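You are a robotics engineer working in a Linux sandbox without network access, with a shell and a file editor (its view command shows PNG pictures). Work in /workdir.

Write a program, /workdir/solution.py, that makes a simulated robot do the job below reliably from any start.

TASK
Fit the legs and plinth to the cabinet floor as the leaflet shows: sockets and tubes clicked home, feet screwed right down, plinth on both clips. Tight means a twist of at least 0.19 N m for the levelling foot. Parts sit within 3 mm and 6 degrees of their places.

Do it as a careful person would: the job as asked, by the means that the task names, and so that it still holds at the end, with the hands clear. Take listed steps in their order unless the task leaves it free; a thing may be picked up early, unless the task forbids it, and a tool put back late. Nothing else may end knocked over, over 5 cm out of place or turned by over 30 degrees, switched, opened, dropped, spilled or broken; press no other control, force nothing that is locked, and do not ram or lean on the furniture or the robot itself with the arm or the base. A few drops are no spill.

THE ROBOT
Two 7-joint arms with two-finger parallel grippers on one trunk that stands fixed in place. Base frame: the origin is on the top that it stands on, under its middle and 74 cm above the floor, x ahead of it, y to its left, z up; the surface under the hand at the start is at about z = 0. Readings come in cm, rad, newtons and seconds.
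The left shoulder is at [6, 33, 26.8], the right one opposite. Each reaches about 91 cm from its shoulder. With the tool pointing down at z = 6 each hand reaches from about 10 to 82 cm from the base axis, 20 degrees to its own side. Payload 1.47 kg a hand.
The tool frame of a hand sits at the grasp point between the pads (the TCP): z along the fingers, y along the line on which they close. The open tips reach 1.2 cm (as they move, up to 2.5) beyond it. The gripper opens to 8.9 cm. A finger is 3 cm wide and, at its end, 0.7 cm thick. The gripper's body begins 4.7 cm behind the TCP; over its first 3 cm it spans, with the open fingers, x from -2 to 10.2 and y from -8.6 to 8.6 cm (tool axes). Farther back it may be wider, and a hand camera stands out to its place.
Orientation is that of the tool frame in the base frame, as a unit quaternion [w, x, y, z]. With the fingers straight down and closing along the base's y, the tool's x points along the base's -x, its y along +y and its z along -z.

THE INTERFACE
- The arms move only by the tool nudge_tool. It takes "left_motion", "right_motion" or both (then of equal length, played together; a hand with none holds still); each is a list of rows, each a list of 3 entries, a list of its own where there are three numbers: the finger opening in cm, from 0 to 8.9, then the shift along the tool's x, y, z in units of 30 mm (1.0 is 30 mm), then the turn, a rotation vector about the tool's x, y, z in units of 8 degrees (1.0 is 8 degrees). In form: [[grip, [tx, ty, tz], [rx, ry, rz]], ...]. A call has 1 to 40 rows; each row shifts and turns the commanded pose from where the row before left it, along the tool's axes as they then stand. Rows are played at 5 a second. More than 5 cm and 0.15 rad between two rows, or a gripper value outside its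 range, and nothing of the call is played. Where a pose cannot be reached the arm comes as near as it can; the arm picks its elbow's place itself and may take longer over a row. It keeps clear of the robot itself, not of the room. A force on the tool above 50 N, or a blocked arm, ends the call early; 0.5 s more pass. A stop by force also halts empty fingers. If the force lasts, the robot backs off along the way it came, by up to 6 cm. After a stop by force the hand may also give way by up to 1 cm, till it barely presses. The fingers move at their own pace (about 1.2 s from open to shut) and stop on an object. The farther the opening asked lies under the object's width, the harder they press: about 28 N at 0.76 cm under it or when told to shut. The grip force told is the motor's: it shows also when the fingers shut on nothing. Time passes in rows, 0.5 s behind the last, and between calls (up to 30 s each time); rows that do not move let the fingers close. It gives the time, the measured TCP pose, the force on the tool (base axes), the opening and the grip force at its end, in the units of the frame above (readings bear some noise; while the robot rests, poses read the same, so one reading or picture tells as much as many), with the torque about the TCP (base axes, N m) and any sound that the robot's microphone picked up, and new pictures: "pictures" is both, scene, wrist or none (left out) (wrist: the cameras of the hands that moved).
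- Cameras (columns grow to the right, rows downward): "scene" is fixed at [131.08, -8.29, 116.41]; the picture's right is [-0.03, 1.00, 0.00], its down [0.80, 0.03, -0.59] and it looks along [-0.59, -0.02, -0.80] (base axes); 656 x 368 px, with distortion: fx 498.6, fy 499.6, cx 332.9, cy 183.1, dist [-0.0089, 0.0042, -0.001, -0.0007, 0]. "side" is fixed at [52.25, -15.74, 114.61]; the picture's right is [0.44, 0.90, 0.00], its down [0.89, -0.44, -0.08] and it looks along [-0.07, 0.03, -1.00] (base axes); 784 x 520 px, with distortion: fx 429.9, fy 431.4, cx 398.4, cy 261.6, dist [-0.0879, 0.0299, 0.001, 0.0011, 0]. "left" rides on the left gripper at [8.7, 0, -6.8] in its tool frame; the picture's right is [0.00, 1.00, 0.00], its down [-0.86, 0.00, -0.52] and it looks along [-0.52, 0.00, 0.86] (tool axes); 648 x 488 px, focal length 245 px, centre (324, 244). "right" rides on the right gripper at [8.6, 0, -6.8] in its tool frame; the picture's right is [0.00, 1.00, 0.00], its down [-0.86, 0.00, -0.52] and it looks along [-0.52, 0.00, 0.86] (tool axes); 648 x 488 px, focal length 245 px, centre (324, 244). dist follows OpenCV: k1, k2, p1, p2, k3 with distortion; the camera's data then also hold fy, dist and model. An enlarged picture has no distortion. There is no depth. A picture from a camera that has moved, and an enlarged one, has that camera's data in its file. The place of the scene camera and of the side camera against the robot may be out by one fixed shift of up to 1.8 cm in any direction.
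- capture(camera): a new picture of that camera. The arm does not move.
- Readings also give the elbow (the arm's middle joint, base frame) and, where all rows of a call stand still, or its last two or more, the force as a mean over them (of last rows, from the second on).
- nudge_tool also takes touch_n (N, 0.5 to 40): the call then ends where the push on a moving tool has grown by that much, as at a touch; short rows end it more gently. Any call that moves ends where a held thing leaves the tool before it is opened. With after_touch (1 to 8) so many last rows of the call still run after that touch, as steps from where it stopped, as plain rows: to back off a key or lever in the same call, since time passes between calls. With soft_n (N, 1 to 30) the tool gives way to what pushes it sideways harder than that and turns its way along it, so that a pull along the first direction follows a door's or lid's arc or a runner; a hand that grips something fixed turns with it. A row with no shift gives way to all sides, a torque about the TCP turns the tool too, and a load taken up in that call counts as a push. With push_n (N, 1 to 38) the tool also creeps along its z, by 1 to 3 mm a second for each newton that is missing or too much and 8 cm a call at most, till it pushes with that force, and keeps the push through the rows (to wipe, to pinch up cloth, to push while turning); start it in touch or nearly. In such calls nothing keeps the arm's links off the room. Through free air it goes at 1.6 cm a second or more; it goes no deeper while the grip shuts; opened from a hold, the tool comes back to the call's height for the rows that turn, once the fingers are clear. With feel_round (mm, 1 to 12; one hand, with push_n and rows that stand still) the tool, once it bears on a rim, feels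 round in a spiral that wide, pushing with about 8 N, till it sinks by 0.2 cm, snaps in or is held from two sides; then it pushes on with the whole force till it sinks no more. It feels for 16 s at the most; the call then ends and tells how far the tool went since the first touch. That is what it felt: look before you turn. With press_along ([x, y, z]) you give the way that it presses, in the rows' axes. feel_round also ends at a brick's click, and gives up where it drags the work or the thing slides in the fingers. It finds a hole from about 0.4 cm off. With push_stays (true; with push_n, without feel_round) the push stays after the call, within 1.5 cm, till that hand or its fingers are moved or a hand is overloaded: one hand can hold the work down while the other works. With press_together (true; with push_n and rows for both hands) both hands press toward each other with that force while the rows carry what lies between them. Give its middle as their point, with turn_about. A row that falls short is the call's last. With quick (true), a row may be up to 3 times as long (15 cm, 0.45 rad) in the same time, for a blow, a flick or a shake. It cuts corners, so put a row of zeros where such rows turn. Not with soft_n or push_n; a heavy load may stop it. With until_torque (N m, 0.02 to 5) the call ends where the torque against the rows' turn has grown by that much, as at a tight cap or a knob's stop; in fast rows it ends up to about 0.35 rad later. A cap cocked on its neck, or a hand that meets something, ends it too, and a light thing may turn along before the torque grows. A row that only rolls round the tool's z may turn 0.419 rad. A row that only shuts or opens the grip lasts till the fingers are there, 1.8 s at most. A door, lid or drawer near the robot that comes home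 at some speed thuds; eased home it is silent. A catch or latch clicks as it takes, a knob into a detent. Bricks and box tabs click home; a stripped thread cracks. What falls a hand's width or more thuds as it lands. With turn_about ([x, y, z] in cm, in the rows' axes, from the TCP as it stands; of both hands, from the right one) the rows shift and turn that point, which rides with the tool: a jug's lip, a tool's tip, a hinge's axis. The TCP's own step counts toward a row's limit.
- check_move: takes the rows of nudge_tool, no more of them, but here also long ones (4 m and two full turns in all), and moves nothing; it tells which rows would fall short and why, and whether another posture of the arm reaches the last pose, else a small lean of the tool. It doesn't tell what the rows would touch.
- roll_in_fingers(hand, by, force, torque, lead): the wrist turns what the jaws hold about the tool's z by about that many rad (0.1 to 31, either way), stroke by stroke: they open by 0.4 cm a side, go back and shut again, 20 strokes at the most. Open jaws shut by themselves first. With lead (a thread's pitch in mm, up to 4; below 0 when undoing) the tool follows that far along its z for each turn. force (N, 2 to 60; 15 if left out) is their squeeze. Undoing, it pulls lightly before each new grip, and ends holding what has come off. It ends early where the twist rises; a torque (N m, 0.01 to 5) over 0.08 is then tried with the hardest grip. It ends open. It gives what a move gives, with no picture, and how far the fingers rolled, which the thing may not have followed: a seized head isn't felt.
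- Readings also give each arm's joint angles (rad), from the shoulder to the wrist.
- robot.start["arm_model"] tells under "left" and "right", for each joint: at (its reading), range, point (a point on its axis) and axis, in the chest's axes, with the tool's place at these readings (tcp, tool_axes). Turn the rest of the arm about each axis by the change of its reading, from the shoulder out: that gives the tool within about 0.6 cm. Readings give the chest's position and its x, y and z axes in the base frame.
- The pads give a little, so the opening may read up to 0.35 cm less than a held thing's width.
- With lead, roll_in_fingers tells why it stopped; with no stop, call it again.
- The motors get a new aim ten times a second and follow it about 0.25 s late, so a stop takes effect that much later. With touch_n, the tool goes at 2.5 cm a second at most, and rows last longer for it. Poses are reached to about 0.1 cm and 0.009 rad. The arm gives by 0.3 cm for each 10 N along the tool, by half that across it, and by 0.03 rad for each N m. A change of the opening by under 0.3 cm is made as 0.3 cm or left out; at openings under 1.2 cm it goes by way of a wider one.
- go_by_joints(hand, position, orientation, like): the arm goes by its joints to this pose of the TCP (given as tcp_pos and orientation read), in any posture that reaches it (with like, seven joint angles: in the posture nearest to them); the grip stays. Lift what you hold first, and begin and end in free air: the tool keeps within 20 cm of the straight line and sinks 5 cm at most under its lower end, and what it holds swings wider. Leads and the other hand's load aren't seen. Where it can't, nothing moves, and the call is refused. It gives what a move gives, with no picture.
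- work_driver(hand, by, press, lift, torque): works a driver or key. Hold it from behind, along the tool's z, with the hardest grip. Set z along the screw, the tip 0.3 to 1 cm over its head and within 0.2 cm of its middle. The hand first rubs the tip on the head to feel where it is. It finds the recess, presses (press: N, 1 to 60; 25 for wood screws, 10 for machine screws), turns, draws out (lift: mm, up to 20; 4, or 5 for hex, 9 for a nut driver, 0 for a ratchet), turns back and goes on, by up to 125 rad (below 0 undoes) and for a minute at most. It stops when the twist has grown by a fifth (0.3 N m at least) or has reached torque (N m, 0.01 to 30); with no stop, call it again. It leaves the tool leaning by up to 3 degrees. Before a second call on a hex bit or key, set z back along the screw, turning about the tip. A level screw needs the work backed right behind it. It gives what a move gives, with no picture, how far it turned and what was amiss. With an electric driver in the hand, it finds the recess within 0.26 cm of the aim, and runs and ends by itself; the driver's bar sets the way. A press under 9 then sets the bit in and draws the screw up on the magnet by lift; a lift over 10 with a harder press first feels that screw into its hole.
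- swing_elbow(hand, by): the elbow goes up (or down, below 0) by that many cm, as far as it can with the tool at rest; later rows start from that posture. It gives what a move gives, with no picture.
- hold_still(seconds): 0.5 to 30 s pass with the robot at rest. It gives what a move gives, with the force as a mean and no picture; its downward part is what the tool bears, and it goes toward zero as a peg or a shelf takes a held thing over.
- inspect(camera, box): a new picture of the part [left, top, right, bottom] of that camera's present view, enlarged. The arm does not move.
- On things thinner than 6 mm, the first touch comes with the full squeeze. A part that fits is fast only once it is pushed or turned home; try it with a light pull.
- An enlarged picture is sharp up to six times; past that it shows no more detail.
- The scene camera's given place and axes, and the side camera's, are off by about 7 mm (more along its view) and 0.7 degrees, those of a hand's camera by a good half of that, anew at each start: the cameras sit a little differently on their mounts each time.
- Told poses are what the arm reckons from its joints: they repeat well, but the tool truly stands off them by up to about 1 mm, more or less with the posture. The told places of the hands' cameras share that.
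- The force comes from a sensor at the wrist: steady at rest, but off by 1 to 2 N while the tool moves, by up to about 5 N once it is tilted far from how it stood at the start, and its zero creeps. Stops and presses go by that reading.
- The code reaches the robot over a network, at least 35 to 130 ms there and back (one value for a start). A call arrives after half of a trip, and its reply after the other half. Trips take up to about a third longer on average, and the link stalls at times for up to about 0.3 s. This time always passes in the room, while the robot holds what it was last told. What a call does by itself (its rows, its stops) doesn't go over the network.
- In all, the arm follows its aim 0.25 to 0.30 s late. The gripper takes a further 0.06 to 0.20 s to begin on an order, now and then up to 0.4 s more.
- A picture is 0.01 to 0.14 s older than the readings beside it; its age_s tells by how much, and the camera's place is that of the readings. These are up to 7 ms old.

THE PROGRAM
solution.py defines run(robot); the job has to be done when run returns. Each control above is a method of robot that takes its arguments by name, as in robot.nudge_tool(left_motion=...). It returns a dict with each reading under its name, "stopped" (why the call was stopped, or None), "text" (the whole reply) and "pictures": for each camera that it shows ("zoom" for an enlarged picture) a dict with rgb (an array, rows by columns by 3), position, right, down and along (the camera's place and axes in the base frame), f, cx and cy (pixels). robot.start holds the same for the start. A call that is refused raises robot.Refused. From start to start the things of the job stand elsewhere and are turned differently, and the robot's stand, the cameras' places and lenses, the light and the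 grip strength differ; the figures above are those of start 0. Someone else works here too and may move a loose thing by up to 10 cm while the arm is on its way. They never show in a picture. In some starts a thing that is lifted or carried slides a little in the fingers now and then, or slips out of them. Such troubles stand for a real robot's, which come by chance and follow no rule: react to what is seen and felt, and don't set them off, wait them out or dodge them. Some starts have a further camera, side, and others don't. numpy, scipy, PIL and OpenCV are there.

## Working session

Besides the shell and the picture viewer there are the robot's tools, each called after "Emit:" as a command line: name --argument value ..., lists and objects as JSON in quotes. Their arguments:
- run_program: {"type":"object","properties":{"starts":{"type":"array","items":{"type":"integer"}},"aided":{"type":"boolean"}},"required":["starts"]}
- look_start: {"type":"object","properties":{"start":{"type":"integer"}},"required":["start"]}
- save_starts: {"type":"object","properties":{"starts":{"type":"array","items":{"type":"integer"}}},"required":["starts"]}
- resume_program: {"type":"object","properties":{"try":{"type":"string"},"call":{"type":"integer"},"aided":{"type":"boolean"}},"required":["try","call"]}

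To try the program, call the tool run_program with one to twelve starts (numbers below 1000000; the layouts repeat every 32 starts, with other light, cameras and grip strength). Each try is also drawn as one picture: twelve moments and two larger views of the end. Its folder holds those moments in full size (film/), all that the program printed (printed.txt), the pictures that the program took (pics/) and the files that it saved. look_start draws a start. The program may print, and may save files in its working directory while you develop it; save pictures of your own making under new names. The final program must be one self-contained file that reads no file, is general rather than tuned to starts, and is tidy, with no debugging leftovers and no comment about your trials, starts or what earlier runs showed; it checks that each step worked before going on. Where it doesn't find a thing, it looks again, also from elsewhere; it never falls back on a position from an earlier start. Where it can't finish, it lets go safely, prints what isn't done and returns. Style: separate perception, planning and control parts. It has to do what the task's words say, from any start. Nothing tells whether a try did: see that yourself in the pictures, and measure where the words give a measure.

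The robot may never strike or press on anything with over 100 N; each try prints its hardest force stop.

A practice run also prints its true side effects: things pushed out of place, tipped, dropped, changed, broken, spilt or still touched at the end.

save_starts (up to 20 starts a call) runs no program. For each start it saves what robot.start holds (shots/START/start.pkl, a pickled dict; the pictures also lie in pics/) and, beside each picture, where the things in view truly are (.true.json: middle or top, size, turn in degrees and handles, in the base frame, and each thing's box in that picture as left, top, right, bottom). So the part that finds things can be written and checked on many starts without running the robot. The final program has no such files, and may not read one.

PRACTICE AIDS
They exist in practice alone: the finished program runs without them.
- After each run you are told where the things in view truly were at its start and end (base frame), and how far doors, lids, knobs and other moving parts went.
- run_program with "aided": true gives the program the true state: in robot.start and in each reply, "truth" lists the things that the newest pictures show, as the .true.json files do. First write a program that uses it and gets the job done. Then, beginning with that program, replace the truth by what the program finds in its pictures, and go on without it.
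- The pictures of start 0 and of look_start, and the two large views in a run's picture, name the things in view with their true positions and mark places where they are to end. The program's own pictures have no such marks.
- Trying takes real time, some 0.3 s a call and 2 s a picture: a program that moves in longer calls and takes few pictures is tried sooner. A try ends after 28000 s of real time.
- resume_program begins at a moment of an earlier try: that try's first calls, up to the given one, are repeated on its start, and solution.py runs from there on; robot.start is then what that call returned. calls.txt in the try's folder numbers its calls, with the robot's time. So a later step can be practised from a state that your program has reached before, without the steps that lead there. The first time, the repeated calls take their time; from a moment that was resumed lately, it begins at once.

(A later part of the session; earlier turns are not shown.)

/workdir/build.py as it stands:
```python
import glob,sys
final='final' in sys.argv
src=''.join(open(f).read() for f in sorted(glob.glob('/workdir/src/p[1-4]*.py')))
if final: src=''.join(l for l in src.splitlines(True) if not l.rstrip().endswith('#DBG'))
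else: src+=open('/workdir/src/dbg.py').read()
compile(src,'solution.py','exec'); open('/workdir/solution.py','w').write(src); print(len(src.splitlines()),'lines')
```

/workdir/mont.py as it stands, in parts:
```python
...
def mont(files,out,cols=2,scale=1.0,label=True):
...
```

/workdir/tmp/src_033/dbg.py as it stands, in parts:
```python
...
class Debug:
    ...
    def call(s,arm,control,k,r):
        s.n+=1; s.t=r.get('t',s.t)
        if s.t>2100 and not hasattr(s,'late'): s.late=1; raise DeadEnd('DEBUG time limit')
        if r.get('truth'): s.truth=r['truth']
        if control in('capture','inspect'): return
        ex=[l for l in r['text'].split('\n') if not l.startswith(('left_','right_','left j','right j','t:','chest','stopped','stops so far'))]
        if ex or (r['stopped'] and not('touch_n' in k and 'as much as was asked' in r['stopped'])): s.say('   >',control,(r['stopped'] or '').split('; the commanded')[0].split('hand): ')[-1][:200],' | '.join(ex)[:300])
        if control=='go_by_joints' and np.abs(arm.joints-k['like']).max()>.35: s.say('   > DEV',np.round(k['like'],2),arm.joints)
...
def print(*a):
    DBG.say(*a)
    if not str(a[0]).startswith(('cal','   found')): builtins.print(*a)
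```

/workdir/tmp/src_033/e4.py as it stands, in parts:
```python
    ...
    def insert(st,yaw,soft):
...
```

Emit:
run_program --starts '[30,31,98,99,101,104,107,110,113,115]'

```text
start 30: the program ran to its end; ended at 1073 s after 581 calls; force stops 0; side effects: none; picture: runs/033_start30/film.png
truly, at the start (base frame, cm): plinth clip middle [34.1, 16.8, 1.9], turned 118.0 degrees; plinth clip middle [22.7, 22.1, 1.9], turned -20.0 degrees; plinth board middle [72.8, -36.7, 7.5], turned 45.0 degrees; leg socket middle [26.9, 7.4, 2.1], turned 141.0 degrees; leg tube middle [72.1, -10.7, 1.5], turned 26.0 degrees; levelling foot middle [73.3, -27.9, 2.5], turned -46.0 degrees; leg socket middle [4.2, 15.6, 2.1], turned 13.0 degrees; leg tube middle [74.0, -16.0, 1.5], turned 172.0 degrees; levelling foot middle [64.0, -34.9, 2.5], turned 134.0 degrees; leg socket middle [17.9, -12.8, 2.1], turned -57.0 degrees; leg tube middle [62.9, -23.1, 1.5], turned -140.0 degrees; levelling foot middle [47.5, -38.4, 2.5], turned 21.0 degrees; leg socket middle [17.6, 4.9, 2.1], turned 164.0 degrees; leg tube middle [68.8, -23.5, 5.2], turned 135.0 degrees; levelling foot middle [58.3, -40.5, 2.5], turned 120.0 degrees; cabinet floor panel middle [44.0, -7.6, 0.9], turned 135.0 degrees
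truly, at the end (base frame, cm): plinth clip middle [45.7, -20.0, 6.9], turned 136.0 degrees; plinth clip middle [31.7, -5.8, 6.9], turned 136.0 degrees; plinth board middle [36.0, -15.7, 8.9], turned 135.0 degrees; leg socket middle [57.4, -8.4, 3.0], turned 135.0 degrees; leg tube middle [46.7, -19.0, 7.6], turned 160.0 degrees; levelling foot middle [46.7, -19.0, 13.9], turned -43.0 degrees; leg socket middle [32.7, -4.7, 3.0], turned 45.0 degrees; leg tube middle [57.4, -8.4, 7.6], turned 94.0 degrees; levelling foot middle [57.4, -8.4, 13.9], turned -169.0 degrees; leg socket middle [43.4, 5.8, 3.0], turned -46.0 degrees; leg tube middle [43.4, 5.8, 7.6], turned -11.0 degrees; levelling foot middle [43.4, 5.8, 13.9], turned 38.0 degrees; leg socket middle [46.7, -19.0, 3.0], turned 135.0 degrees; leg tube middle [32.7, -4.7, 7.6], turned 155.0 degrees; levelling foot middle [32.7, -4.7, 13.9], turned -137.0 degrees; cabinet leaflet middle [31.1, -52.3, 13.3], turned 139.0 degrees
Trying again: the socket has to be taken another way.

start 31: the program ran to its end; ended at 1143 s after 627 calls; force stops 0; side effects: none; picture: runs/033_start31/film.png
truly, at the start (base frame, cm): plinth clip middle [38.2, 20.8, 1.9], turned -133.0 degrees; plinth clip middle [30.0, 31.7, 1.9], turned 45.0 degrees; plinth board middle [76.3, -33.2, 7.5], turned 45.0 degrees; leg socket middle [25.2, 18.4, 2.1], turned -44.0 degrees; leg tube middle [74.7, -7.2, 1.5], turned 64.0 degrees; levelling foot middle [84.4, -15.1, 2.5], turned -15.0 degrees; leg socket middle [20.6, 27.4, 2.1], turned 61.0 degrees; leg tube middle [77.3, -22.3, 1.5], turned 57.0 degrees; levelling foot middle [54.2, -34.1, 2.5], turned -148.0 degrees; leg socket middle [16.5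, -9.9, 2.1], turned -71.0 degrees; leg tube middle [71.6, -17.2, 5.2], turned 145.0 degrees; levelling foot middle [35.2, -21.6, 2.5], turned 108.0 degrees; leg socket middle [9.4, 8.6, 2.1], turned 172.0 degrees; leg tube middle [63.4, -23.2, 1.5], turned -51.0 degrees; levelling foot middle [76.0, -42.7, 2.5], turned -59.0 degrees; cabinet floor panel middle [47.5, -4.1, 0.9], turned 135.0 degrees
truly, at the end (base frame, cm): plinth clip middle [49.3, -16.5, 6.9], turned 135.0 degrees; plinth clip middle [35.2, -2.2, 6.9], turned 135.0 degrees; plinth board middle [39.6, -12.0, 8.9], turned 135.0 degrees; leg socket middle [61.0, -4.9, 3.0], turned -45.0 degrees; leg tube middle [46.9, 9.3, 7.6], turned -50.0 degrees; levelling foot middle [61.0, -4.9, 13.9], turned -29.0 degrees; leg socket middle [36.2, -1.2, 3.0], turned -45.0 degrees; leg tube middle [61.0, -4.9, 7.6], turned 86.0 degrees; levelling foot middle [36.2, -1.2, 13.9], turned -121.0 degrees; leg socket middle [50.3, -15.4, 3.0], turned -135.0 degrees; leg tube middle [36.2, -1.2, 7.6], turned 154.0 degrees; levelling foot middle [46.9, 9.3, 13.9], turned 149.0 degrees; leg socket middle [46.9, 9.3, 3.0], turned -135.0 degrees; leg tube middle [50.3, -15.4, 7.6], turned 72.0 degrees; levelling foot middle [50.3, -15.4, 13.9], turned -51.0 degrees; cabinet leaflet middle [46.8, -52.5, 13.3], turned 135.0 degrees
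Trying again: a tube is not where it was.
Trying again: the tube has left the fingers.

start 98: the program ran to its end; ended at 745 s after 399 calls; force stops 0; side effects: none; picture: runs/033_start98/film.png
truly, at the start (base frame, cm): plinth clip middle [34.1, 13.2, 1.9], turned 66.0 degrees; plinth clip middle [9.7, 23.3, 1.9], turned 111.0 degrees; plinth board middle [72.8, -36.7, 7.5], turned 45.0 degrees; leg socket middle [24.8, 5.6, 2.1], turned -82.0 degrees; leg tube middle [70.2, -11.1, 1.5], turned 40.0 degrees; levelling foot middle [58.9, -24.9, 2.5], turned -61.0 degrees; leg socket middle [26.4, 18.1, 2.1], turned 157.0 degrees; leg tube middle [77.3, -20.2, 1.5], turned 44.0 degrees; levelling foot middle [63.2, -32.4, 2.5], turned -128.0 degrees; leg socket middle [16.6, -16.7, 2.1], turned 172.0 degrees; leg tube middle [64.6, -18.3, 5.2], turned 137.0 degrees; levelling foot middle [53.6, -40.0, 2.5], turned 102.0 degrees; leg socket middle [10.0, -1.6, 2.1], turned -52.0 degrees; leg tube middle [71.1, -26.5, 5.2], turned 137.0 degrees; levelling foot middle [76.8, -46.9, 2.5], turned 167.0 degrees; cabinet leaflet middle [42.2, -55.1, 13.3], turned 129.0 degrees
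truly, at the end (base frame, cm): plinth clip middle [45.8, -19.9, 6.9], turned 137.0 degrees; plinth clip middle [9.7, 23.3, 1.9], turned 111.0 degrees; plinth board middle [72.8, -36.7, 7.5], turned 45.0 degrees; leg socket middle [46.8, -19.0, 3.0], turned -135.0 degrees; leg tube middle [46.8, -19.0, 7.6], turned -169.0 degrees; levelling foot middle [58.9, -24.9, 2.5], turned -61.0 degrees; leg socket middle [57.4, -8.4, 3.0], turned 135.0 degrees; leg tube middle [57.4, -8.4, 7.6], turned -149.0 degrees; levelling foot middle [63.2, -32.4, 2.5], turned -128.0 degrees; leg socket middle [43.3, 5.8, 3.0], turned -135.0 degrees; leg tube middle [32.7, -4.8, 7.6], turned 148.0 degrees; levelling foot middle [53.6, -40.0, 2.5], turned 102.0 degrees; leg socket middle [32.7, -4.8, 3.0], turned -135.0 degrees; leg tube middle [43.3, 5.8, 7.6], turned 158.0 degrees; levelling foot middle [76.8, -46.9, 2.5], turned 167.0 degrees; cabinet leaflet middle [42.2, -55.1, 13.3], turned 129.0 degrees
Trying again: no clip can be taken where it lies.
Trying again: no clip can be taken where it lies.
Trying again: no clip can be taken where it lies.
Trying again: no clip can be taken where it lies.
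Trying again: no clip can be taken where it lies.
Trying again: no clip can be taken where it lies.
Trying again: no clip can be taken where it lies.
Giving up: no clip can be taken where it lies.
Not done: clip 1, foot 1, foot 2, foot 3, foot 4, plinth 1

start 99: the program ran to its end; ended at 1103 s after 614 calls; force stops 0; side effects: none; picture: runs/033_start99/film.png
truly, at the start (base frame, cm): plinth clip middle [34.1, 21.7, 1.9], turned 40.0 degrees; plinth clip middle [24.1, 31.3, 1.9], turned 67.0 degrees; plinth board middle [69.3, -33.2, 7.5], turned 45.0 degrees; leg socket middle [27.1, 14.4, 2.1], turned 141.0 degrees; leg tube middle [64.0, -10.4, 5.2], turned 127.0 degrees; levelling foot middle [55.5, -21.3, 2.5], turned 135.0 degrees; leg socket middle [16.0, 26.5, 2.1], turned 55.0 degrees; leg tube middle [68.4, -19.2, 1.5], turned 62.0 degrees; levelling foot middle [31.5, -21.5, 2.5], turned -170.0 degrees; leg socket middle [20.1, 10.7, 2.1], turned 66.0 degrees; leg tube middle [59.0, -15.1, 5.2], turned 135.0 degrees; levelling foot middle [39.1, -35.1, 2.5], turned -121.0 degrees; leg socket middle [3.1, 12.7, 2.1], turned -116.0 degrees; leg tube middle [51.8, -26.9, 1.5], turned 119.0 degrees; levelling foot middle [72.2, -43.6, 2.5], turned -154.0 degrees; cabinet floor panel middle [40.4, -4.1, 0.9], turned 135.0 degrees
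truly, at the end (base frame, cm): plinth clip middle [42.2, -16.5, 7.0], turned 137.0 degrees; plinth clip middle [28.1, -2.2, 6.9], turned 137.0 degrees; plinth board middle [32.5, -12.2, 8.9], turned 134.0 degrees; leg socket middle [53.9, -4.9, 3.0], turned 45.0 degrees; leg tube middle [39.8, 9.3, 7.6], turned -170.0 degrees; levelling foot middle [39.8, 9.3, 13.9], turned 147.0 degrees; leg socket middle [39.8, 9.3, 3.0], turned 135.0 degrees; leg tube middle [43.2, -15.4, 7.6], turned 19.0 degrees; levelling foot middle [29.2, -1.2, 13.9], turned -164.0 degrees; leg socket middle [43.2, -15.4, 3.0], turned 45.0 degrees; leg tube middle [29.2, -1.2, 7.6], turned 165.0 degrees; levelling foot middle [43.2, -15.4, 13.9], turned -108.0 degrees; leg socket middle [29.2, -1.2, 3.0], turned -136.0 degrees; leg tube middle [53.9, -4.9, 7.6], turned 96.0 degrees; levelling foot middle [53.9, -4.9, 13.9], turned -141.0 degrees; cabinet leaflet middle [30.4, -51.0, 13.3], turned 143.0 degrees
Trying again: the socket has to be taken another way.

start 101: the program ran to its end; ended at 1072 s after 586 calls; force stops 0; side effects: none; picture: runs/033_start101/film.png
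truly, at the start (base frame, cm): plinth clip middle [36.0, 16.1, 1.9], turned 54.0 degrees; plinth clip middle [13.7, 22.8, 1.9], turned 8.0 degrees; plinth board middle [69.3, -40.3, 7.5], turned 45.0 degrees; leg socket middle [25.7, 5.7, 2.1], turned 33.0 degrees; leg tube middle [69.6, -18.5, 5.2], turned 127.0 degrees; levelling foot middle [34.2, -32.5, 2.5], turned -72.0 degrees; leg socket middle [22.0, 12.9, 2.1], turned 120.0 degrees; leg tube middle [76.2, -24.9, 1.5], turned 57.0 degrees; levelling foot middle [50.0, -36.1, 2.5], turned -15.0 degrees; leg socket middle [12.9, -4.2, 2.1], turned -47.0 degrees; leg tube middle [59.9, -22.7, 1.5], turned 57.0 degrees; levelling foot middle [75.0, -44.1, 2.5], turned 112.0 degrees; leg socket middle [12.3, 6.9, 2.1], turned 149.0 degrees; leg tube middle [69.2, -29.3, 1.5], turned -106.0 degrees; levelling foot middle [51.0, -48.2, 2.5], turned 18.0 degrees; cabinet floor panel middle [40.4, -11.2, 0.9], turned 135.0 degrees
truly, at the end (base frame, cm): plinth clip middle [42.2, -23.5, 6.9], turned 136.0 degrees; plinth clip middle [28.2, -9.3, 6.9], turned 135.0 degrees; plinth board middle [32.5, -19.1, 8.9], turned 135.0 degrees; leg socket middle [43.2, -22.5, 3.0], turned -46.0 degrees; leg tube middle [29.2, -8.3, 7.6], turned 130.0 degrees; levelling foot middle [29.2, -8.3, 13.9], turned -66.0 degrees; leg socket middle [53.9, -12.0, 3.0], turned 45.0 degrees; leg tube middle [53.9, -12.0, 7.6], turned -45.0 degrees; levelling foot middle [39.8, 2.3, 13.9], turned -7.0 degrees; leg socket middle [39.8, 2.3, 3.0], turned -45.0 degrees; leg tube middle [39.8, 2.3, 7.6], turned 100.0 degrees; levelling foot middle [43.2, -22.5, 13.9], turned 119.0 degrees; leg socket middle [29.2, -8.3, 3.0], turned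 135.0 degrees; leg tube middle [43.2, -22.5, 7.6], turned -36.0 degrees; levelling foot middle [53.9, -12.0, 13.9], turned 30.0 degrees; cabinet leaflet middle [38.4, -59.7, 13.3], turned 132.0 degrees

start 104: the program ran to its end; ended at 1208 s after 650 calls; force stops 0; side effects: none; picture: runs/033_start104/film.png
truly, at the start (base frame, cm): plinth clip middle [41.8, 21.3, 1.9], turned 48.0 degrees; plinth clip middle [19.8, 25.2, 1.9], turned 100.0 degrees; plinth board middle [76.3, -33.2, 7.5], turned 45.0 degrees; leg socket middle [32.4, 14.4, 2.1], turned 157.0 degrees; leg tube middle [69.8, -8.4, 1.5], turned 54.0 degrees; levelling foot middle [63.8, -22.1, 2.5], turned 113.0 degrees; leg socket middle [27.6, 20.4, 2.1], turned 132.0 degrees; leg tube middle [85.5, -17.5, 1.5], turned 134.0 degrees; levelling foot middle [65.0, -33.5, 2.5], turned -153.0 degrees; leg socket middle [24.1, 5.3, 2.1], turned 27.0 degrees; leg tube middle [69.7, -14.0, 5.2], turned 139.0 degrees; levelling foot middle [78.3, -14.9, 2.5], turned 45.0 degrees; leg socket middle [18.4, 13.2, 2.1], turned -169.0 degrees; leg tube middle [71.7, -19.9, 5.2], turned 144.0 degrees; levelling foot middle [52.6, -30.9, 2.5], turned -131.0 degrees; cabinet floor panel middle [47.5, -4.1, 0.9], turned 135.0 degrees
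truly, at the end (base frame, cm): plinth clip middle [49.2, -16.4, 6.9], turned 134.0 degrees; plinth clip middle [35.2, -2.2, 6.9], turned 134.0 degrees; plinth board middle [39.5, -11.9, 8.9], turned 134.0 degrees; leg socket middle [60.9, -4.8, 3.0], turned 135.0 degrees; leg tube middle [50.3, -15.4, 7.6], turned 84.0 degrees; levelling foot middle [60.9, -4.8, 13.9], turned 118.0 degrees; leg socket middle [46.9, 9.4, 3.0], turned 135.0 degrees; leg tube middle [60.9, -4.8, 7.6], turned 82.0 degrees; levelling foot middle [50.3, -15.4, 13.9], turned -145.0 degrees; leg socket middle [36.2, -1.2, 3.0], turned 45.0 degrees; leg tube middle [36.2, -1.2, 7.6], turned 149.0 degrees; levelling foot middle [46.9, 9.4, 13.9], turned 56.0 degrees; leg socket middle [50.3, -15.4, 3.0], turned 135.0 degrees; leg tube middle [46.9, 9.4, 7.6], turned 158.0 degrees; levelling foot middle [36.2, -1.2, 13.9], turned -116.0 degrees; cabinet leaflet middle [36.9, -40.9, 13.3], turned 140.0 degrees
Trying again: the clip has left the fingers.
Trying again: the clip has to be taken another way.

start 107: the program ran to its end; ended at 1300 s after 704 calls; force stops 0; side effects: none; picture: runs/033_start107/film.png
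truly, at the start (base frame, cm): plinth clip middle [40.5, 26.8, 1.9], turned 25.0 degrees; plinth clip middle [23.6, 34.0, 1.9], turned 169.0 degrees; plinth board middle [76.3, -33.2, 7.5], turned 45.0 degrees; leg socket middle [35.7, 12.5, 2.1], turned -154.0 degrees; leg tube middle [72.5, -5.3, 1.5], turned 115.0 degrees; levelling foot middle [58.1, -41.0, 2.5], turned -155.0 degrees; leg socket middle [24.1, 22.0, 2.1], turned -138.0 degrees; leg tube middle [74.5, -12.5, 1.5], turned -175.0 degrees; levelling foot middle [64.6, -30.4, 2.5], turned -124.0 degrees; leg socket middle [23.1, 5.0, 2.1], turned -121.0 degrees; leg tube middle [64.6, -15.8, 1.5], turned -120.0 degrees; levelling foot middle [61.1, -22.5, 2.5], turned 144.0 degrees; leg socket middle [21.6, 14.4, 2.1], turned 146.0 degrees; leg tube middle [73.9, -22.5, 1.5], turned 165.0 degrees; levelling foot middle [46.9, -30.8, 2.5], turned 139.0 degrees; cabinet floor panel middle [47.5, -4.1, 0.9], turned 135.0 degrees
truly, at the end (base frame, cm): plinth clip middle [50.7, -16.2, 7.9], turned 61.0 degrees; plinth clip middle [43.7, -22.8, 2.5], turned -148.0 degrees; plinth board middle [76.3, -33.2, 7.5], turned 45.0 degrees; leg socket middle [62.6, -6.3, 4.0], turned 135.0 degrees; leg tube middle [37.7, -2.8, 7.8], turned 81.0 degrees; levelling foot middle [58.1, -41.0, 2.5], turned -155.0 degrees; leg socket middle [37.8, -2.9, 3.2], turned -135.0 degrees; leg tube middle [62.4, -6.2, 8.7], turned -159.0 degrees; levelling foot middle [64.6, -30.4, 2.5], turned -124.0 degrees; leg socket middle [48.4, 7.7, 3.2], turned -135.0 degrees; leg tube middle [48.2, 7.9, 7.8], turned 179.0 degrees; levelling foot middle [61.2, -22.4, 2.5], turned 143.0 degrees; leg socket middle [52.0, -17.0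, 4.0], turned 135.0 degrees; leg tube middle [51.9, -16.8, 8.7], turned -164.0 degrees; levelling foot middle [46.9, -30.8, 2.5], turned 139.0 degrees; cabinet leaflet middle [42.2, -47.6, 13.3], turned 135.0 degrees
Trying again: the tube has to be taken another way.
Trying again: the clip does not go into its place.
Trying again: the clip does not go into its place.
Trying again: the clip does not go into its place.
Trying again: the clip does not go into its place.
Trying again: the clip has left the fingers.
Trying again: the clip does not go into its place.
Trying again: the clip cannot be brought to its place as it is held.
Giving up: the clip does not go into its place.
Not done: clip 1, clip 2, foot 1, foot 2, foot 3, foot 4, plinth 1

start 110: the program ran to its end; ended at 1173 s after 635 calls; force stops 0; side effects: none; picture: runs/033_start110/film.png
truly, at the start (base frame, cm): plinth clip middle [33.6, 15.3, 1.9], turned 35.0 degrees; plinth clip middle [21.0, 27.1, 1.9], turned 172.0 degrees; plinth board middle [69.3, -40.3, 7.5], turned 45.0 degrees; leg socket middle [25.5, 7.2, 2.1], turned 139.0 degrees; leg tube middle [64.3, -14.2, 1.5], turned 42.0 degrees; levelling foot middle [26.2, -24.0, 2.5], turned 72.0 degrees; leg socket middle [18.9, 16.1, 2.1], turned 132.0 degrees; leg tube middle [73.1, -22.0, 1.5], turned -40.0 degrees; levelling foot middle [40.3, -40.7, 2.5], turned 38.0 degrees; leg socket middle [17.8, 1.4, 2.1], turned 103.0 degrees; leg tube middle [62.1, -25.5, 1.5], turned -113.0 degrees; levelling foot middle [49.5, -34.3, 2.5], turned 145.0 degrees; leg socket middle [10.2, 14.3, 2.1], turned 115.0 degrees; leg tube middle [62.2, -35.2, 1.5], turned -3.0 degrees; levelling foot middle [52.3, -44.3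, 2.5], turned -175.0 degrees; cabinet floor panel middle [40.4, -11.2, 0.9], turned 135.0 degrees
truly, at the end (base frame, cm): plinth clip middle [42.2, -23.6, 6.9], turned 136.0 degrees; plinth clip middle [28.1, -9.3, 6.9], turned 137.0 degrees; plinth board middle [32.5, -19.2, 8.9], turned 135.0 degrees; leg socket middle [39.8, 2.2, 3.0], turned 135.0 degrees; leg tube middle [53.9, -12.0, 7.6], turned -61.0 degrees; levelling foot middle [43.2, -22.5, 13.9], turned 40.0 degrees; leg socket middle [53.9, -12.0, 3.0], turned 45.0 degrees; leg tube middle [39.8, 2.2, 7.6], turned -8.0 degrees; levelling foot middle [29.1, -8.3, 13.9], turned 50.0 degrees; leg socket middle [43.2, -22.5, 3.0], turned 45.0 degrees; leg tube middle [29.1, -8.3, 7.6], turned -50.0 degrees; levelling foot middle [39.8, 2.2, 13.9], turned 171.0 degrees; leg socket middle [29.1, -8.3, 3.0], turned 45.0 degrees; leg tube middle [43.2, -22.5, 7.6], turned 150.0 degrees; levelling foot middle [53.9, -12.0, 13.9], turned -163.0 degrees; cabinet leaflet middle [29.0, -57.0, 13.3], turned 124.0 degrees
Trying again: the tube has left the fingers.

start 113: the program ran to its end; ended at 1098 s after 612 calls; force stops 0; side effects: none; picture: runs/033_start113/film.png
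truly, at the start (base frame, cm): plinth clip middle [30.2, 15.7, 1.9], turned 52.0 degrees; plinth clip middle [20.7, 26.3, 1.9], turned -19.0 degrees; plinth board middle [69.3, -40.3, 7.5], turned 45.0 degrees; leg socket middle [24.2, 6.3, 2.1], turned -156.0 degrees; leg tube middle [65.2, -17.2, 1.5], turned -158.0 degrees; levelling foot middle [53.4, -31.0, 2.5], turned 44.0 degrees; leg socket middle [14.1, 20.9, 2.1], turned 43.0 degrees; leg tube middle [66.0, -26.7, 1.5], turned -132.0 degrees; levelling foot middle [36.9, -37.7, 2.5], turned -45.0 degrees; leg socket middle [11.6, -7.9, 2.1], turned -122.0 degrees; leg tube middle [57.8, -20.1, 5.2], turned 78.0 degrees; levelling foot middle [45.0, -41.3, 2.5], turned -174.0 degrees; leg socket middle [8.5, 9.7, 2.1], turned 179.0 degrees; leg tube middle [69.9, -31.5, 1.5], turned -129.0 degrees; levelling foot middle [57.7, -40.6, 2.5], turned -169.0 degrees; cabinet floor panel middle [40.4, -11.2, 0.9], turned 135.0 degrees
truly, at the end (base frame, cm): plinth clip middle [42.3, -23.5, 6.9], turned 134.0 degrees; plinth clip middle [28.1, -9.3, 6.9], turned 134.0 degrees; plinth board middle [32.4, -19.1, 8.9], turned 135.0 degrees; leg socket middle [53.9, -12.0, 3.0], turned 135.0 degrees; leg tube middle [53.9, -12.0, 7.6], turned -161.0 degrees; levelling foot middle [39.8, 2.3, 13.9], turned 40.0 degrees; leg socket middle [29.2, -8.3, 3.0], turned 135.0 degrees; leg tube middle [39.8, 2.3, 7.6], turned -5.0 degrees; levelling foot middle [29.2, -8.3, 13.9], turned -34.0 degrees; leg socket middle [43.3, -22.5, 3.0], turned 135.0 degrees; leg tube middle [29.2, -8.3, 7.6], turned 83.0 degrees; levelling foot middle [53.9, -12.0, 13.9], turned -162.0 degrees; leg socket middle [39.8, 2.3,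 3.0], turned -136.0 degrees; leg tube middle [43.3, -22.5, 7.6], turned -51.0 degrees; levelling foot middle [43.3, -22.5, 13.9], turned -162.0 degrees; cabinet leaflet middle [29.0, -56.8, 13.3], turned 150.0 degrees

start 115: the program ran to its end; ended at 1048 s after 607 calls; force stops 0; side effects: none; picture: runs/033_start115/film.png
truly, at the start (base frame, cm): plinth clip middle [31.6, 13.0, 1.9], turned -91.0 degrees; plinth clip middle [12.4, 23.6, 1.9], turned 135.0 degrees; plinth board middle [69.3, -40.3, 7.5], turned 45.0 degrees; leg socket middle [23.1, 8.8, 2.1], turned -69.0 degrees; leg tube middle [64.5, -17.0, 1.5], turned 19.0 degrees; levelling foot middle [58.9, -36.2, 2.5], turned 99.0 degrees; leg socket middle [15.0, 14.9, 2.1], turned -180.0 degrees; leg tube middle [74.8, -23.4, 1.5], turned 58.0 degrees; levelling foot middle [31.7, -32.9, 2.5], turned -109.0 degrees; leg socket middle [15.9, -4.5, 2.1], turned -68.0 degrees; leg tube middle [56.4, -25.5, 1.5], turned -152.0 degrees; levelling foot middle [68.3, -54.2, 2.5], turned 15.0 degrees; leg socket middle [8.3, 9.4, 2.1], turned 87.0 degrees; leg tube middle [64.6, -23.9, 1.5], turned -132.0 degrees; levelling foot middle [49.0, -40.0, 2.5], turned -98.0 degrees; cabinet floor panel middle [40.4, -11.2, 0.9], turned 135.0 degrees
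truly, at the end (base frame, cm): plinth clip middle [42.2, -23.6, 6.9], turned 136.0 degrees; plinth clip middle [28.1, -9.3, 6.9], turned 136.0 degrees; plinth board middle [32.5, -19.2, 8.9], turned 135.0 degrees; leg socket middle [53.9, -12.0, 3.0], turned -135.0 degrees; leg tube middle [29.2, -8.3, 7.6], turned -20.0 degrees; levelling foot middle [39.8, 2.3, 13.9], turned 105.0 degrees; leg socket middle [39.8, 2.3, 3.0], turned 134.0 degrees; leg tube middle [53.9, -12.0, 7.6], turned -38.0 degrees; levelling foot middle [29.2, -8.3, 13.9], turned -98.0 degrees; leg socket middle [43.2, -22.5, 3.0], turned -135.0 degrees; leg tube middle [39.8, 2.3, 7.6], turned -66.0 degrees; levelling foot middle [43.2, -22.5, 13.9], turned 18.0 degrees; leg socket middle [29.2, -8.3, 3.0], turned 135.0 degrees; leg tube middle [43.2, -22.5, 7.6], turned -84.0 degrees; levelling foot middle [53.9, -12.0, 13.9], turned -86.0 degrees; cabinet leaflet middle [27.7, -55.9, 13.3], turned 129.0 degrees
Trying again: a socket is not where it was.
```

View /workdir/runs/033_start107/film.png

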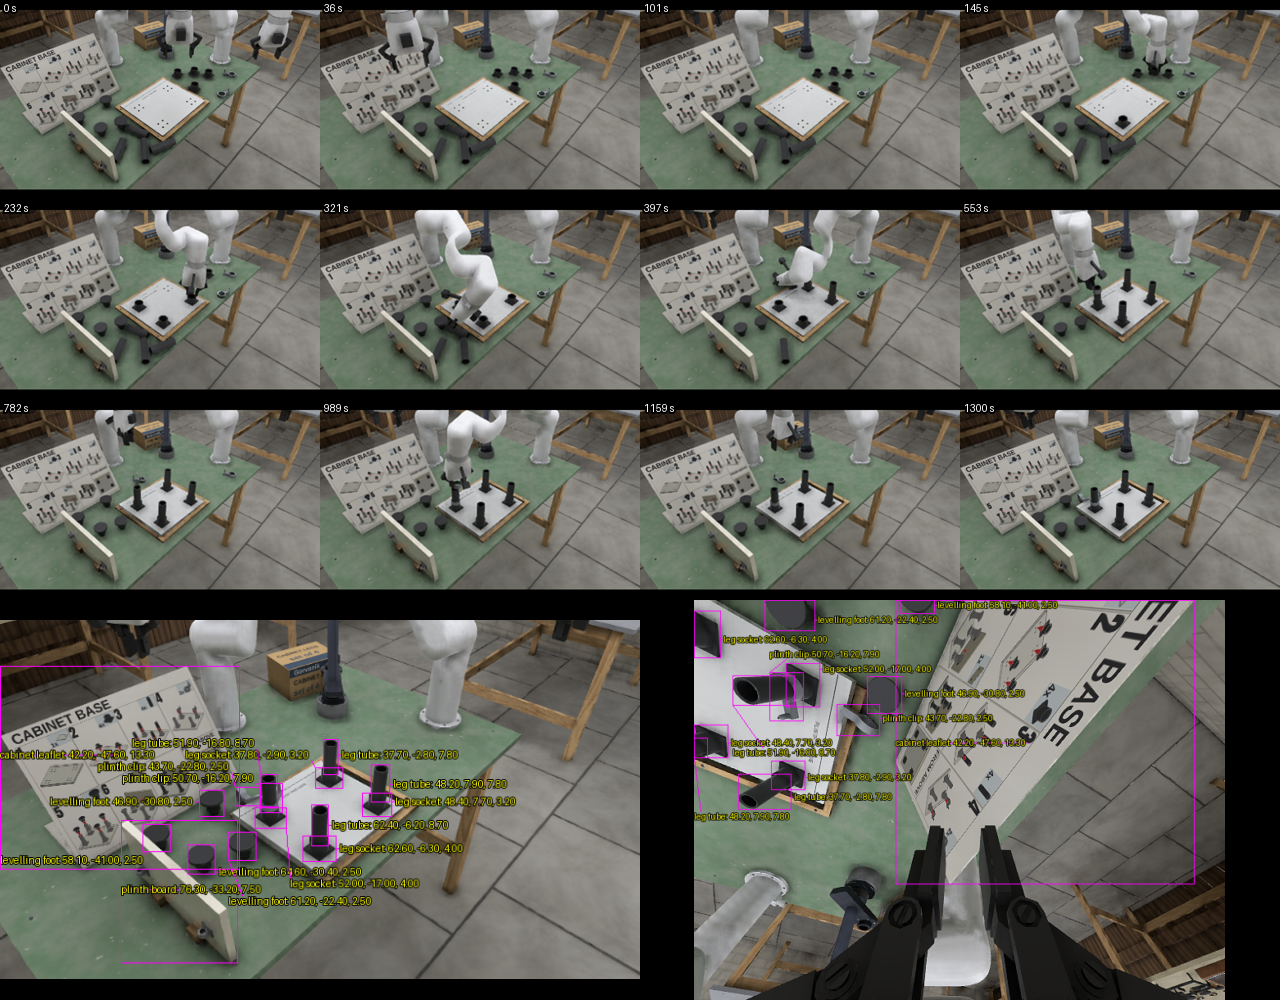

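```bash
cd /workdir && ls runs/033_start107 runs/033_start107/film | head -40; ls runs/033_start107/pics | wc -l; sed -n 1,3p runs/033_start107/calls.txt; wc -l runs/033_start107/calls.txt; cat show.py mont.py
```

```text
runs/033_start107:
calls.txt
film
film.png
pics
printed.txt
solution.py

runs/033_start107/film:
00_0s.png
01_36s.png
02_101s.png
03_145s.png
04_232s.png
05_321s.png
06_397s.png
07_553s.png
08_782s.png
09_989s.png
10_1159s.png
11_1300s.png
338
1 1.0 s nudge_tool
2 2.2 s nudge_tool
3 6.1 s go_by_joints
703 runs/033_start107/calls.txt
exec(open('/workdir/dev.py').read())
# show.py cols size run:1,2,f3,v7 ...
ims=[]; size=int(sys.argv[2])
for a in sys.argv[3:]:
    d,l=a.split(':'); L=Log(d)
    for i in l.split(','):
        im=draw(L.view(int(i[1:])),[],mask=False) if i[0]=='v' else L.tile(int(i.lstrip('f')),size,i[0]=='f'); k=size/max(im.shape); ims.append(cv2.resize(im,None,fx=k,fy=k,interpolation=cv2.INTER_AREA))
mont(ims,'/workdir/tmp/m.png',int(sys.argv[1]),1)
import sys,cv2,numpy as np
def mont(files,out,cols=2,scale=1.0,label=True):
    ims=[cv2.imread(f) if isinstance(f,str) else f for f in files]
    ims=[cv2.resize(i,None,fx=scale,fy=scale,interpolation=cv2.INTER_CUBIC if scale>1 else cv2.INTER_AREA) for i in ims]
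    h=max(i.shape[0] for i in ims);w=max(i.shape[1] for i in ims)
    rows=(len(ims)+cols-1)//cols
    M=np.zeros((rows*h,cols*w,3),np.uint8)
    for k,i in enumerate(ims):
        if label and isinstance(files[k],str): cv2.putText(i,files[k][-34:],(3,12),0,0.45,(0,255,255),1)
        M[k//cols*h:k//cols*h+i.shape[0],k%cols*w:k%cols*w+i.shape[1]]=i
    cv2.imwrite(out,M)
if __name__=='__main__':
    mont(sys.argv[4:],sys.argv[1],int(sys.argv[2]),float(sys.argv[3]))
```

```bash
cd /workdir/runs/033_start107 && ls pics | sed -n '1,6p;100,200p' | grep png | tr '\n' ' '; echo; awk '$2>470 && $2<860 {printf "%s:%d:%s ", $1,$2,substr($4,1,3)}' calls.txt; cat pics/$(ls pics | grep json | sed -n 60p)
```

```text
000_left.png 000_right.png 000_scene.png 186_zoom.png 187_zoom.png 188_zoom.png 189_zoom.png 191_zoom.png 192_zoom.png 193_zoom.png 194_zoom.png 197_right.png 206_zoom.png 222_zoom.png 226_right.png 228_right.png 236_zoom.png 253_zoom.png 256_right.png 263_zoom.png 272_left.png 280_zoom.png 296_zoom.png 300_right.png 309_zoom.png 319_left.png 326_zoom.png 342_zoom.png 346_right.png 354_zoom.png 362_zoom.png 370_zoom.png 380_zoom.png 387_right.png 389_right.png 391_right.png 393_right.png 395_right.png 400_right.png 406_zoom.png 414_zoom.png 424_zoom.png 433_zoom.png 440_right.png 442_right.png 444_right.png 446_right.png 449_right.png 453_right.png 459_zoom.png 467_zoom.png 475_zoom.png 484_zoom.png 491_right.png 
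283:470:nud 284:472:nud 285:473:nud 286:476:go_ 287:478:go_ 288:478:ins 289:479:nud 290:480:nud 291:481:nud 292:483:nud 293:485:nud 294:486:nud 295:487:nud 296:488:nud 297:491:go_ 298:492:go_ 299:493:nud 300:496:nud 301:498:nud 302:499:nud 303:499:ins 304:502:go_ 305:503:nud 306:507:go_ 307:507:cap 308:508:nud 309:510:nud 310:512:nud 311:513:nud 312:516:go_ 313:518:go_ 314:519:ins 315:520:nud 316:521:nud 317:522:nud 318:524:nud 319:526:nud 320:528:nud 321:529:go_ 322:529:ins 323:531:nud 324:532:nud 325:532:nud 326:535:nud 327:537:nud 328:538:nud 329:539:go_ 330:539:ins 331:541:nud 332:541:nud 333:542:nud 334:544:nud 335:553:nud 336:554:nud 337:555:nud 338:557:go_ 339:557:ins 340:560:nud 341:561:nud 342:563:nud 343:564:nud 344:566:go_ 345:567:nud 346:568:cap 347:569:go_ 348:569:cap 349:571:go_ 350:571:cap 351:573:go_ 352:573:cap 353:576:go_ 354:576:cap 355:590:nud 356:591:go_ 357:596:go_ 358:596:cap 359:597:nud 360:599:nud 361:601:nud 362:602:nud 363:604:go_ 364:604:ins 365:605:nud 366:606:nud 367:607:nud 368:609:nud 369:611:nud 370:613:nud 371:614:go_ 372:614:ins 373:615:nud 374:616:nud 375:617:nud 376:618:nud 377:621:nud 378:622:nud 379:624:nud 380:625:go_ 381:625:ins 382:626:nud 383:627:nud 384:628:nud 385:628:nud 386:632:nud 387:633:nud 388:635:nud 389:636:go_ 390:636:ins 391:639:nud 392:641:nud 393:642:nud 394:644:nud 395:645:go_ 396:647:nud 397:647:cap 398:649:go_ 399:649:cap 400:651:go_ 401:651:cap 402:653:go_ 403:653:cap 404:655:go_ 405:655:cap 406:670:nud 407:671:go_ 408:676:go_ 409:676:cap 410:677:nud 411:680:nud 412:681:nud 413:683:nud 414:685:go_ 415:685:ins 416:687:nud 417:688:nud 418:695:nud 419:696:nud 420:699:nud 421:700:go_ 422:700:ins 423:701:nud 424:702:nud 425:703:nud 426:710:nud 427:711:nud 428:714:nud 429:715:go_ 430:715:ins 431:716:nud 432:717:nud 433:719:nud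 434:743:nud 435:744:nud 436:746:nud 437:749:go_ 438:749:ins 439:752:nud 440:753:nud 441:755:nud 442:756:nud 443:758:go_ 444:759:nud 445:759:cap 446:761:go_ 447:761:cap 448:763:go_ 449:763:cap 450:765:go_ 451:765:cap 452:768:go_ 453:768:cap 454:782:nud 455:783:go_ 456:787:go_ 457:788:cap 458:788:nud 459:791:nud 460:792:nud 461:794:nud 462:796:go_ 463:796:ins 464:798:nud 465:799:nud 466:800:nud 467:801:nud 468:810:nud 469:811:nud 470:814:nud 471:815:go_ 472:815:ins 473:816:nud 474:817:nud 475:818:nud 476:819:nud 477:828:nud 478:830:nud 479:832:nud 480:833:go_ 481:833:ins 482:835:nud 483:835:nud 484:836:nud 485:837:nud 486:844:nud 487:845:nud 488:846:nud 489:848:go_ 490:850:go_ 491:852:nud 492:852:cap 493:855:go_ 494:855:cap 495:858:go_ 496:858:cap {"position": [38.35, 7.14, 25.23], "right": [0.9658, -0.2593, 0.0044], "down": [-0.2239, -0.8251, 0.5187], "along": [-0.1308, -0.5019, -0.855], "f": 797.9, "cx": 315.9, "cy": 289.5, "age_s": 0.067}
```

```bash
cd /workdir && cat > tmp/pv.py <<'EOF'
# pv.py RUN cols size call...
import sys,glob,cv2,numpy as np
sys.path.insert(0,'/workdir'); from mont import mont
d='/workdir/runs/'+sys.argv[1]; size=int(sys.argv[3])
C=[l.split() for l in open(d+'/calls.txt')]; C=[c for c in C if c[3] in('capture','inspect')]
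F=[f for f in sorted(glob.glob(d+'/pics/*.png')) if '/000_' not in f]
print(len(C),len(F)); M={int(c[0]):(f,c[1]) for c,f in zip(C[::-1],F[::-1])}
ims=[]
for a in sys.argv[4:]:
    f,t=M[int(a)]; im=cv2.imread(f); k=size/max(im.shape); im=cv2.resize(im,None,fx=k,fy=k,interpolation=cv2.INTER_AREA)
    cv2.putText(im,'%s t%s %s'%(a,t,f.split('/')[-1]),(3,12),0,0.45,(0,255,255),1); ims.append(im)
mont(ims,'/workdir/tmp/m.png',int(sys.argv[2]),1)
EOF
python3 tmp/pv.py 033_start107 4 380 307 314 322 330 339 358 364 372 381 390 409 415
```

```text
165 165
```

View /workdir/tmp/m.png

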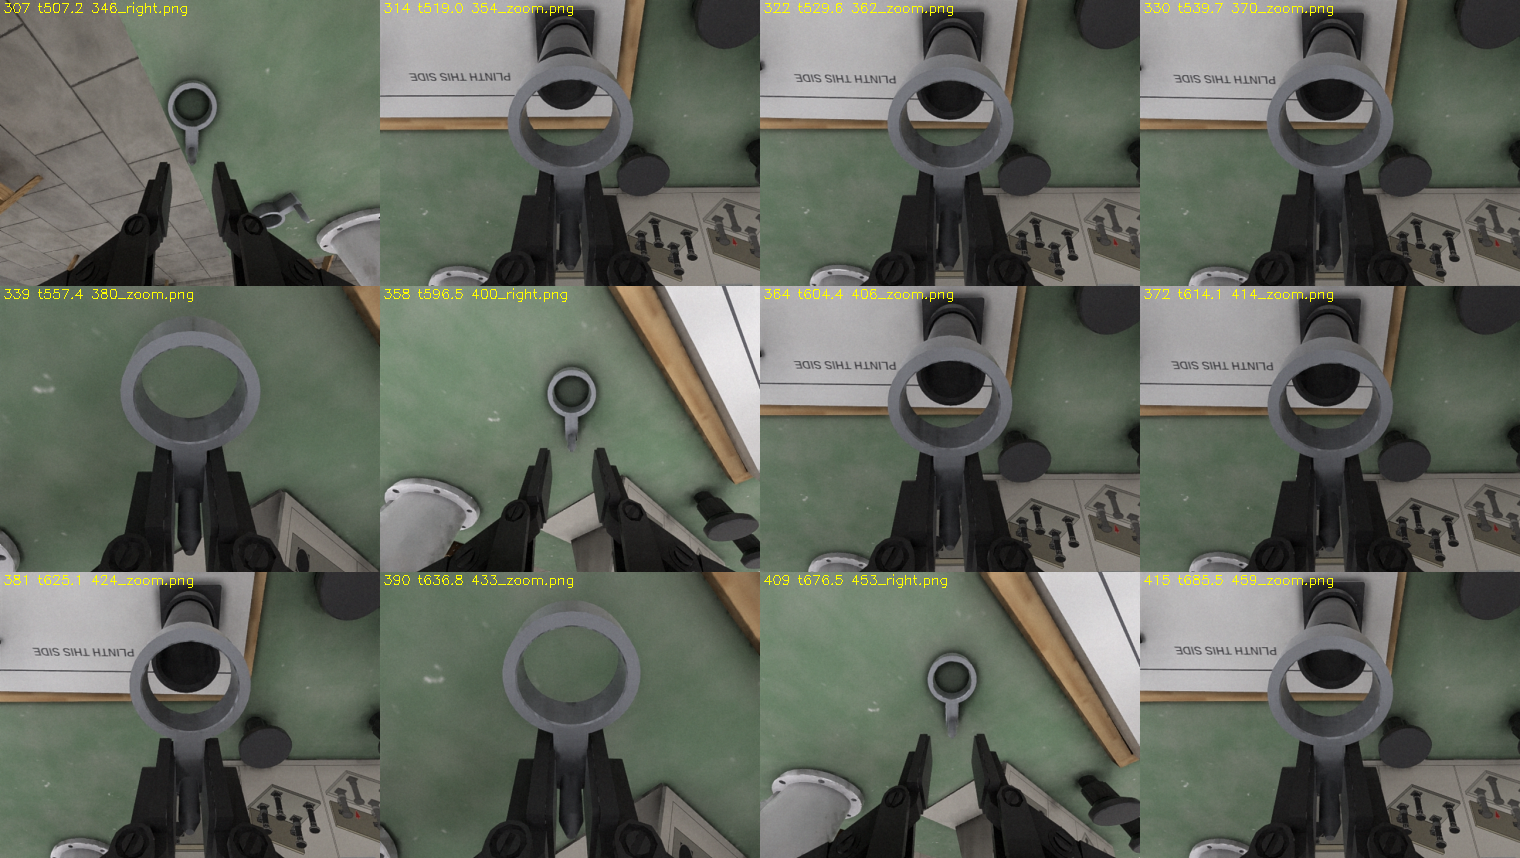

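```bash
cd /workdir && python3 build.py
```

```text
2238 lines
```

Emit:
run_program --starts '[107,98]' --aided true

```text
start 107: the program ran to its end; ended at 1225 s after 681 calls; force stops 0; side effects: none; picture: runs/034_start107/film.png
truly, at the start (base frame, cm): plinth clip middle [40.5, 26.8, 1.9], turned 25.0 degrees; plinth clip middle [23.6, 34.0, 1.9], turned 169.0 degrees; plinth board middle [76.3, -33.2, 7.5], turned 45.0 degrees; leg socket middle [35.7, 12.5, 2.1], turned -154.0 degrees; leg tube middle [72.5, -5.3, 1.5], turned 115.0 degrees; levelling foot middle [58.1, -41.0, 2.5], turned -155.0 degrees; leg socket middle [24.1, 22.0, 2.1], turned -138.0 degrees; leg tube middle [74.5, -12.5, 1.5], turned -175.0 degrees; levelling foot middle [64.6, -30.4, 2.5], turned -124.0 degrees; leg socket middle [23.1, 5.0, 2.1], turned -121.0 degrees; leg tube middle [64.6, -15.8, 1.5], turned -120.0 degrees; levelling foot middle [61.1, -22.5, 2.5], turned 144.0 degrees; leg socket middle [21.6, 14.4, 2.1], turned 146.0 degrees; leg tube middle [73.9, -22.5, 1.5], turned 165.0 degrees; levelling foot middle [46.9, -30.8, 2.5], turned 139.0 degrees; cabinet floor panel middle [47.5, -4.1, 0.9], turned 135.0 degrees
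truly, at the end (base frame, cm): plinth clip middle [49.2, -16.5, 7.0], turned 136.0 degrees; plinth clip middle [35.2, -2.2, 6.9], turned 136.0 degrees; plinth board middle [39.6, -12.1, 8.9], turned 134.0 degrees; leg socket middle [60.9, -4.9, 3.0], turned 135.0 degrees; leg tube middle [36.2, -1.2, 7.6], turned 80.0 degrees; levelling foot middle [50.3, -15.4, 13.9], turned -146.0 degrees; leg socket middle [36.2, -1.2, 3.0], turned 135.0 degrees; leg tube middle [60.9, -4.9, 7.6], turned -161.0 degrees; levelling foot middle [46.9, 9.3, 13.9], turned -117.0 degrees; leg socket middle [46.9, 9.3, 3.0], turned -135.0 degrees; leg tube middle [46.9, 9.3, 7.6], turned 174.0 degrees; levelling foot middle [60.9, -4.9, 13.9], turned 151.0 degrees; leg socket middle [50.3, -15.4, 3.0], turned 134.0 degrees; leg tube middle [50.3, -15.4, 7.6], turned -163.0 degrees; levelling foot middle [36.2, -1.2, 13.9], turned 147.0 degrees; cabinet leaflet middle [42.2, -47.6, 13.3], turned 135.0 degrees
Trying again: a socket is not where it was.
Trying again: the tube has to be taken another way.
Trying again: the plinth has left the fingers.

start 98: the program ran to its end; ended at 761 s after 398 calls; force stops 0; side effects: none; picture: runs/034_start98/film.png
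truly, at the start (base frame, cm): plinth clip middle [34.1, 13.2, 1.9], turned 66.0 degrees; plinth clip middle [9.7, 23.3, 1.9], turned 111.0 degrees; plinth board middle [72.8, -36.7, 7.5], turned 45.0 degrees; leg socket middle [24.8, 5.6, 2.1], turned -82.0 degrees; leg tube middle [70.2, -11.1, 1.5], turned 40.0 degrees; levelling foot middle [58.9, -24.9, 2.5], turned -61.0 degrees; leg socket middle [26.4, 18.1, 2.1], turned 157.0 degrees; leg tube middle [77.3, -20.2, 1.5], turned 44.0 degrees; levelling foot middle [63.2, -32.4, 2.5], turned -128.0 degrees; leg socket middle [16.6, -16.7, 2.1], turned 172.0 degrees; leg tube middle [64.6, -18.3, 5.2], turned 137.0 degrees; levelling foot middle [53.6, -40.0, 2.5], turned 102.0 degrees; leg socket middle [10.0, -1.6, 2.1], turned -52.0 degrees; leg tube middle [71.1, -26.5, 5.2], turned 137.0 degrees; levelling foot middle [76.8, -46.9, 2.5], turned 167.0 degrees; cabinet leaflet middle [42.2, -55.1, 13.3], turned 129.0 degrees
truly, at the end (base frame, cm): plinth clip middle [45.9, -19.9, 6.9], turned 135.0 degrees; plinth clip middle [9.7, 23.3, 1.9], turned 111.0 degrees; plinth board middle [72.8, -36.7, 7.5], turned 45.0 degrees; leg socket middle [46.8, -19.0, 3.0], turned -135.0 degrees; leg tube middle [46.8, -19.0, 7.6], turned 170.0 degrees; levelling foot middle [58.9, -24.9, 2.5], turned -61.0 degrees; leg socket middle [57.4, -8.4, 3.0], turned 135.0 degrees; leg tube middle [57.4, -8.4, 7.6], turned -156.0 degrees; levelling foot middle [63.2, -32.4, 2.5], turned -128.0 degrees; leg socket middle [43.2, 5.7, 3.0], turned -135.0 degrees; leg tube middle [32.6, -4.9, 7.6], turned 148.0 degrees; levelling foot middle [53.6, -40.0, 2.5], turned 102.0 degrees; leg socket middle [32.6, -4.9, 3.0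], turned -135.0 degrees; leg tube middle [43.2, 5.7, 7.6], turned 152.0 degrees; levelling foot middle [76.8, -46.9, 2.5], turned 167.0 degrees; cabinet leaflet middle [42.2, -55.1, 13.3], turned 129.0 degrees
Trying again: no clip can be taken where it lies.
Trying again: no clip can be taken where it lies.
Trying again: no clip can be taken where it lies.
Trying again: no clip can be taken where it lies.
Trying again: no clip can be taken where it lies.
Trying again: no clip can be taken where it lies.
Trying again: no clip can be taken where it lies.
Giving up: no clip can be taken where it lies.
Not done: clip 1, foot 1, foot 2, foot 3, foot 4, plinth 1
```

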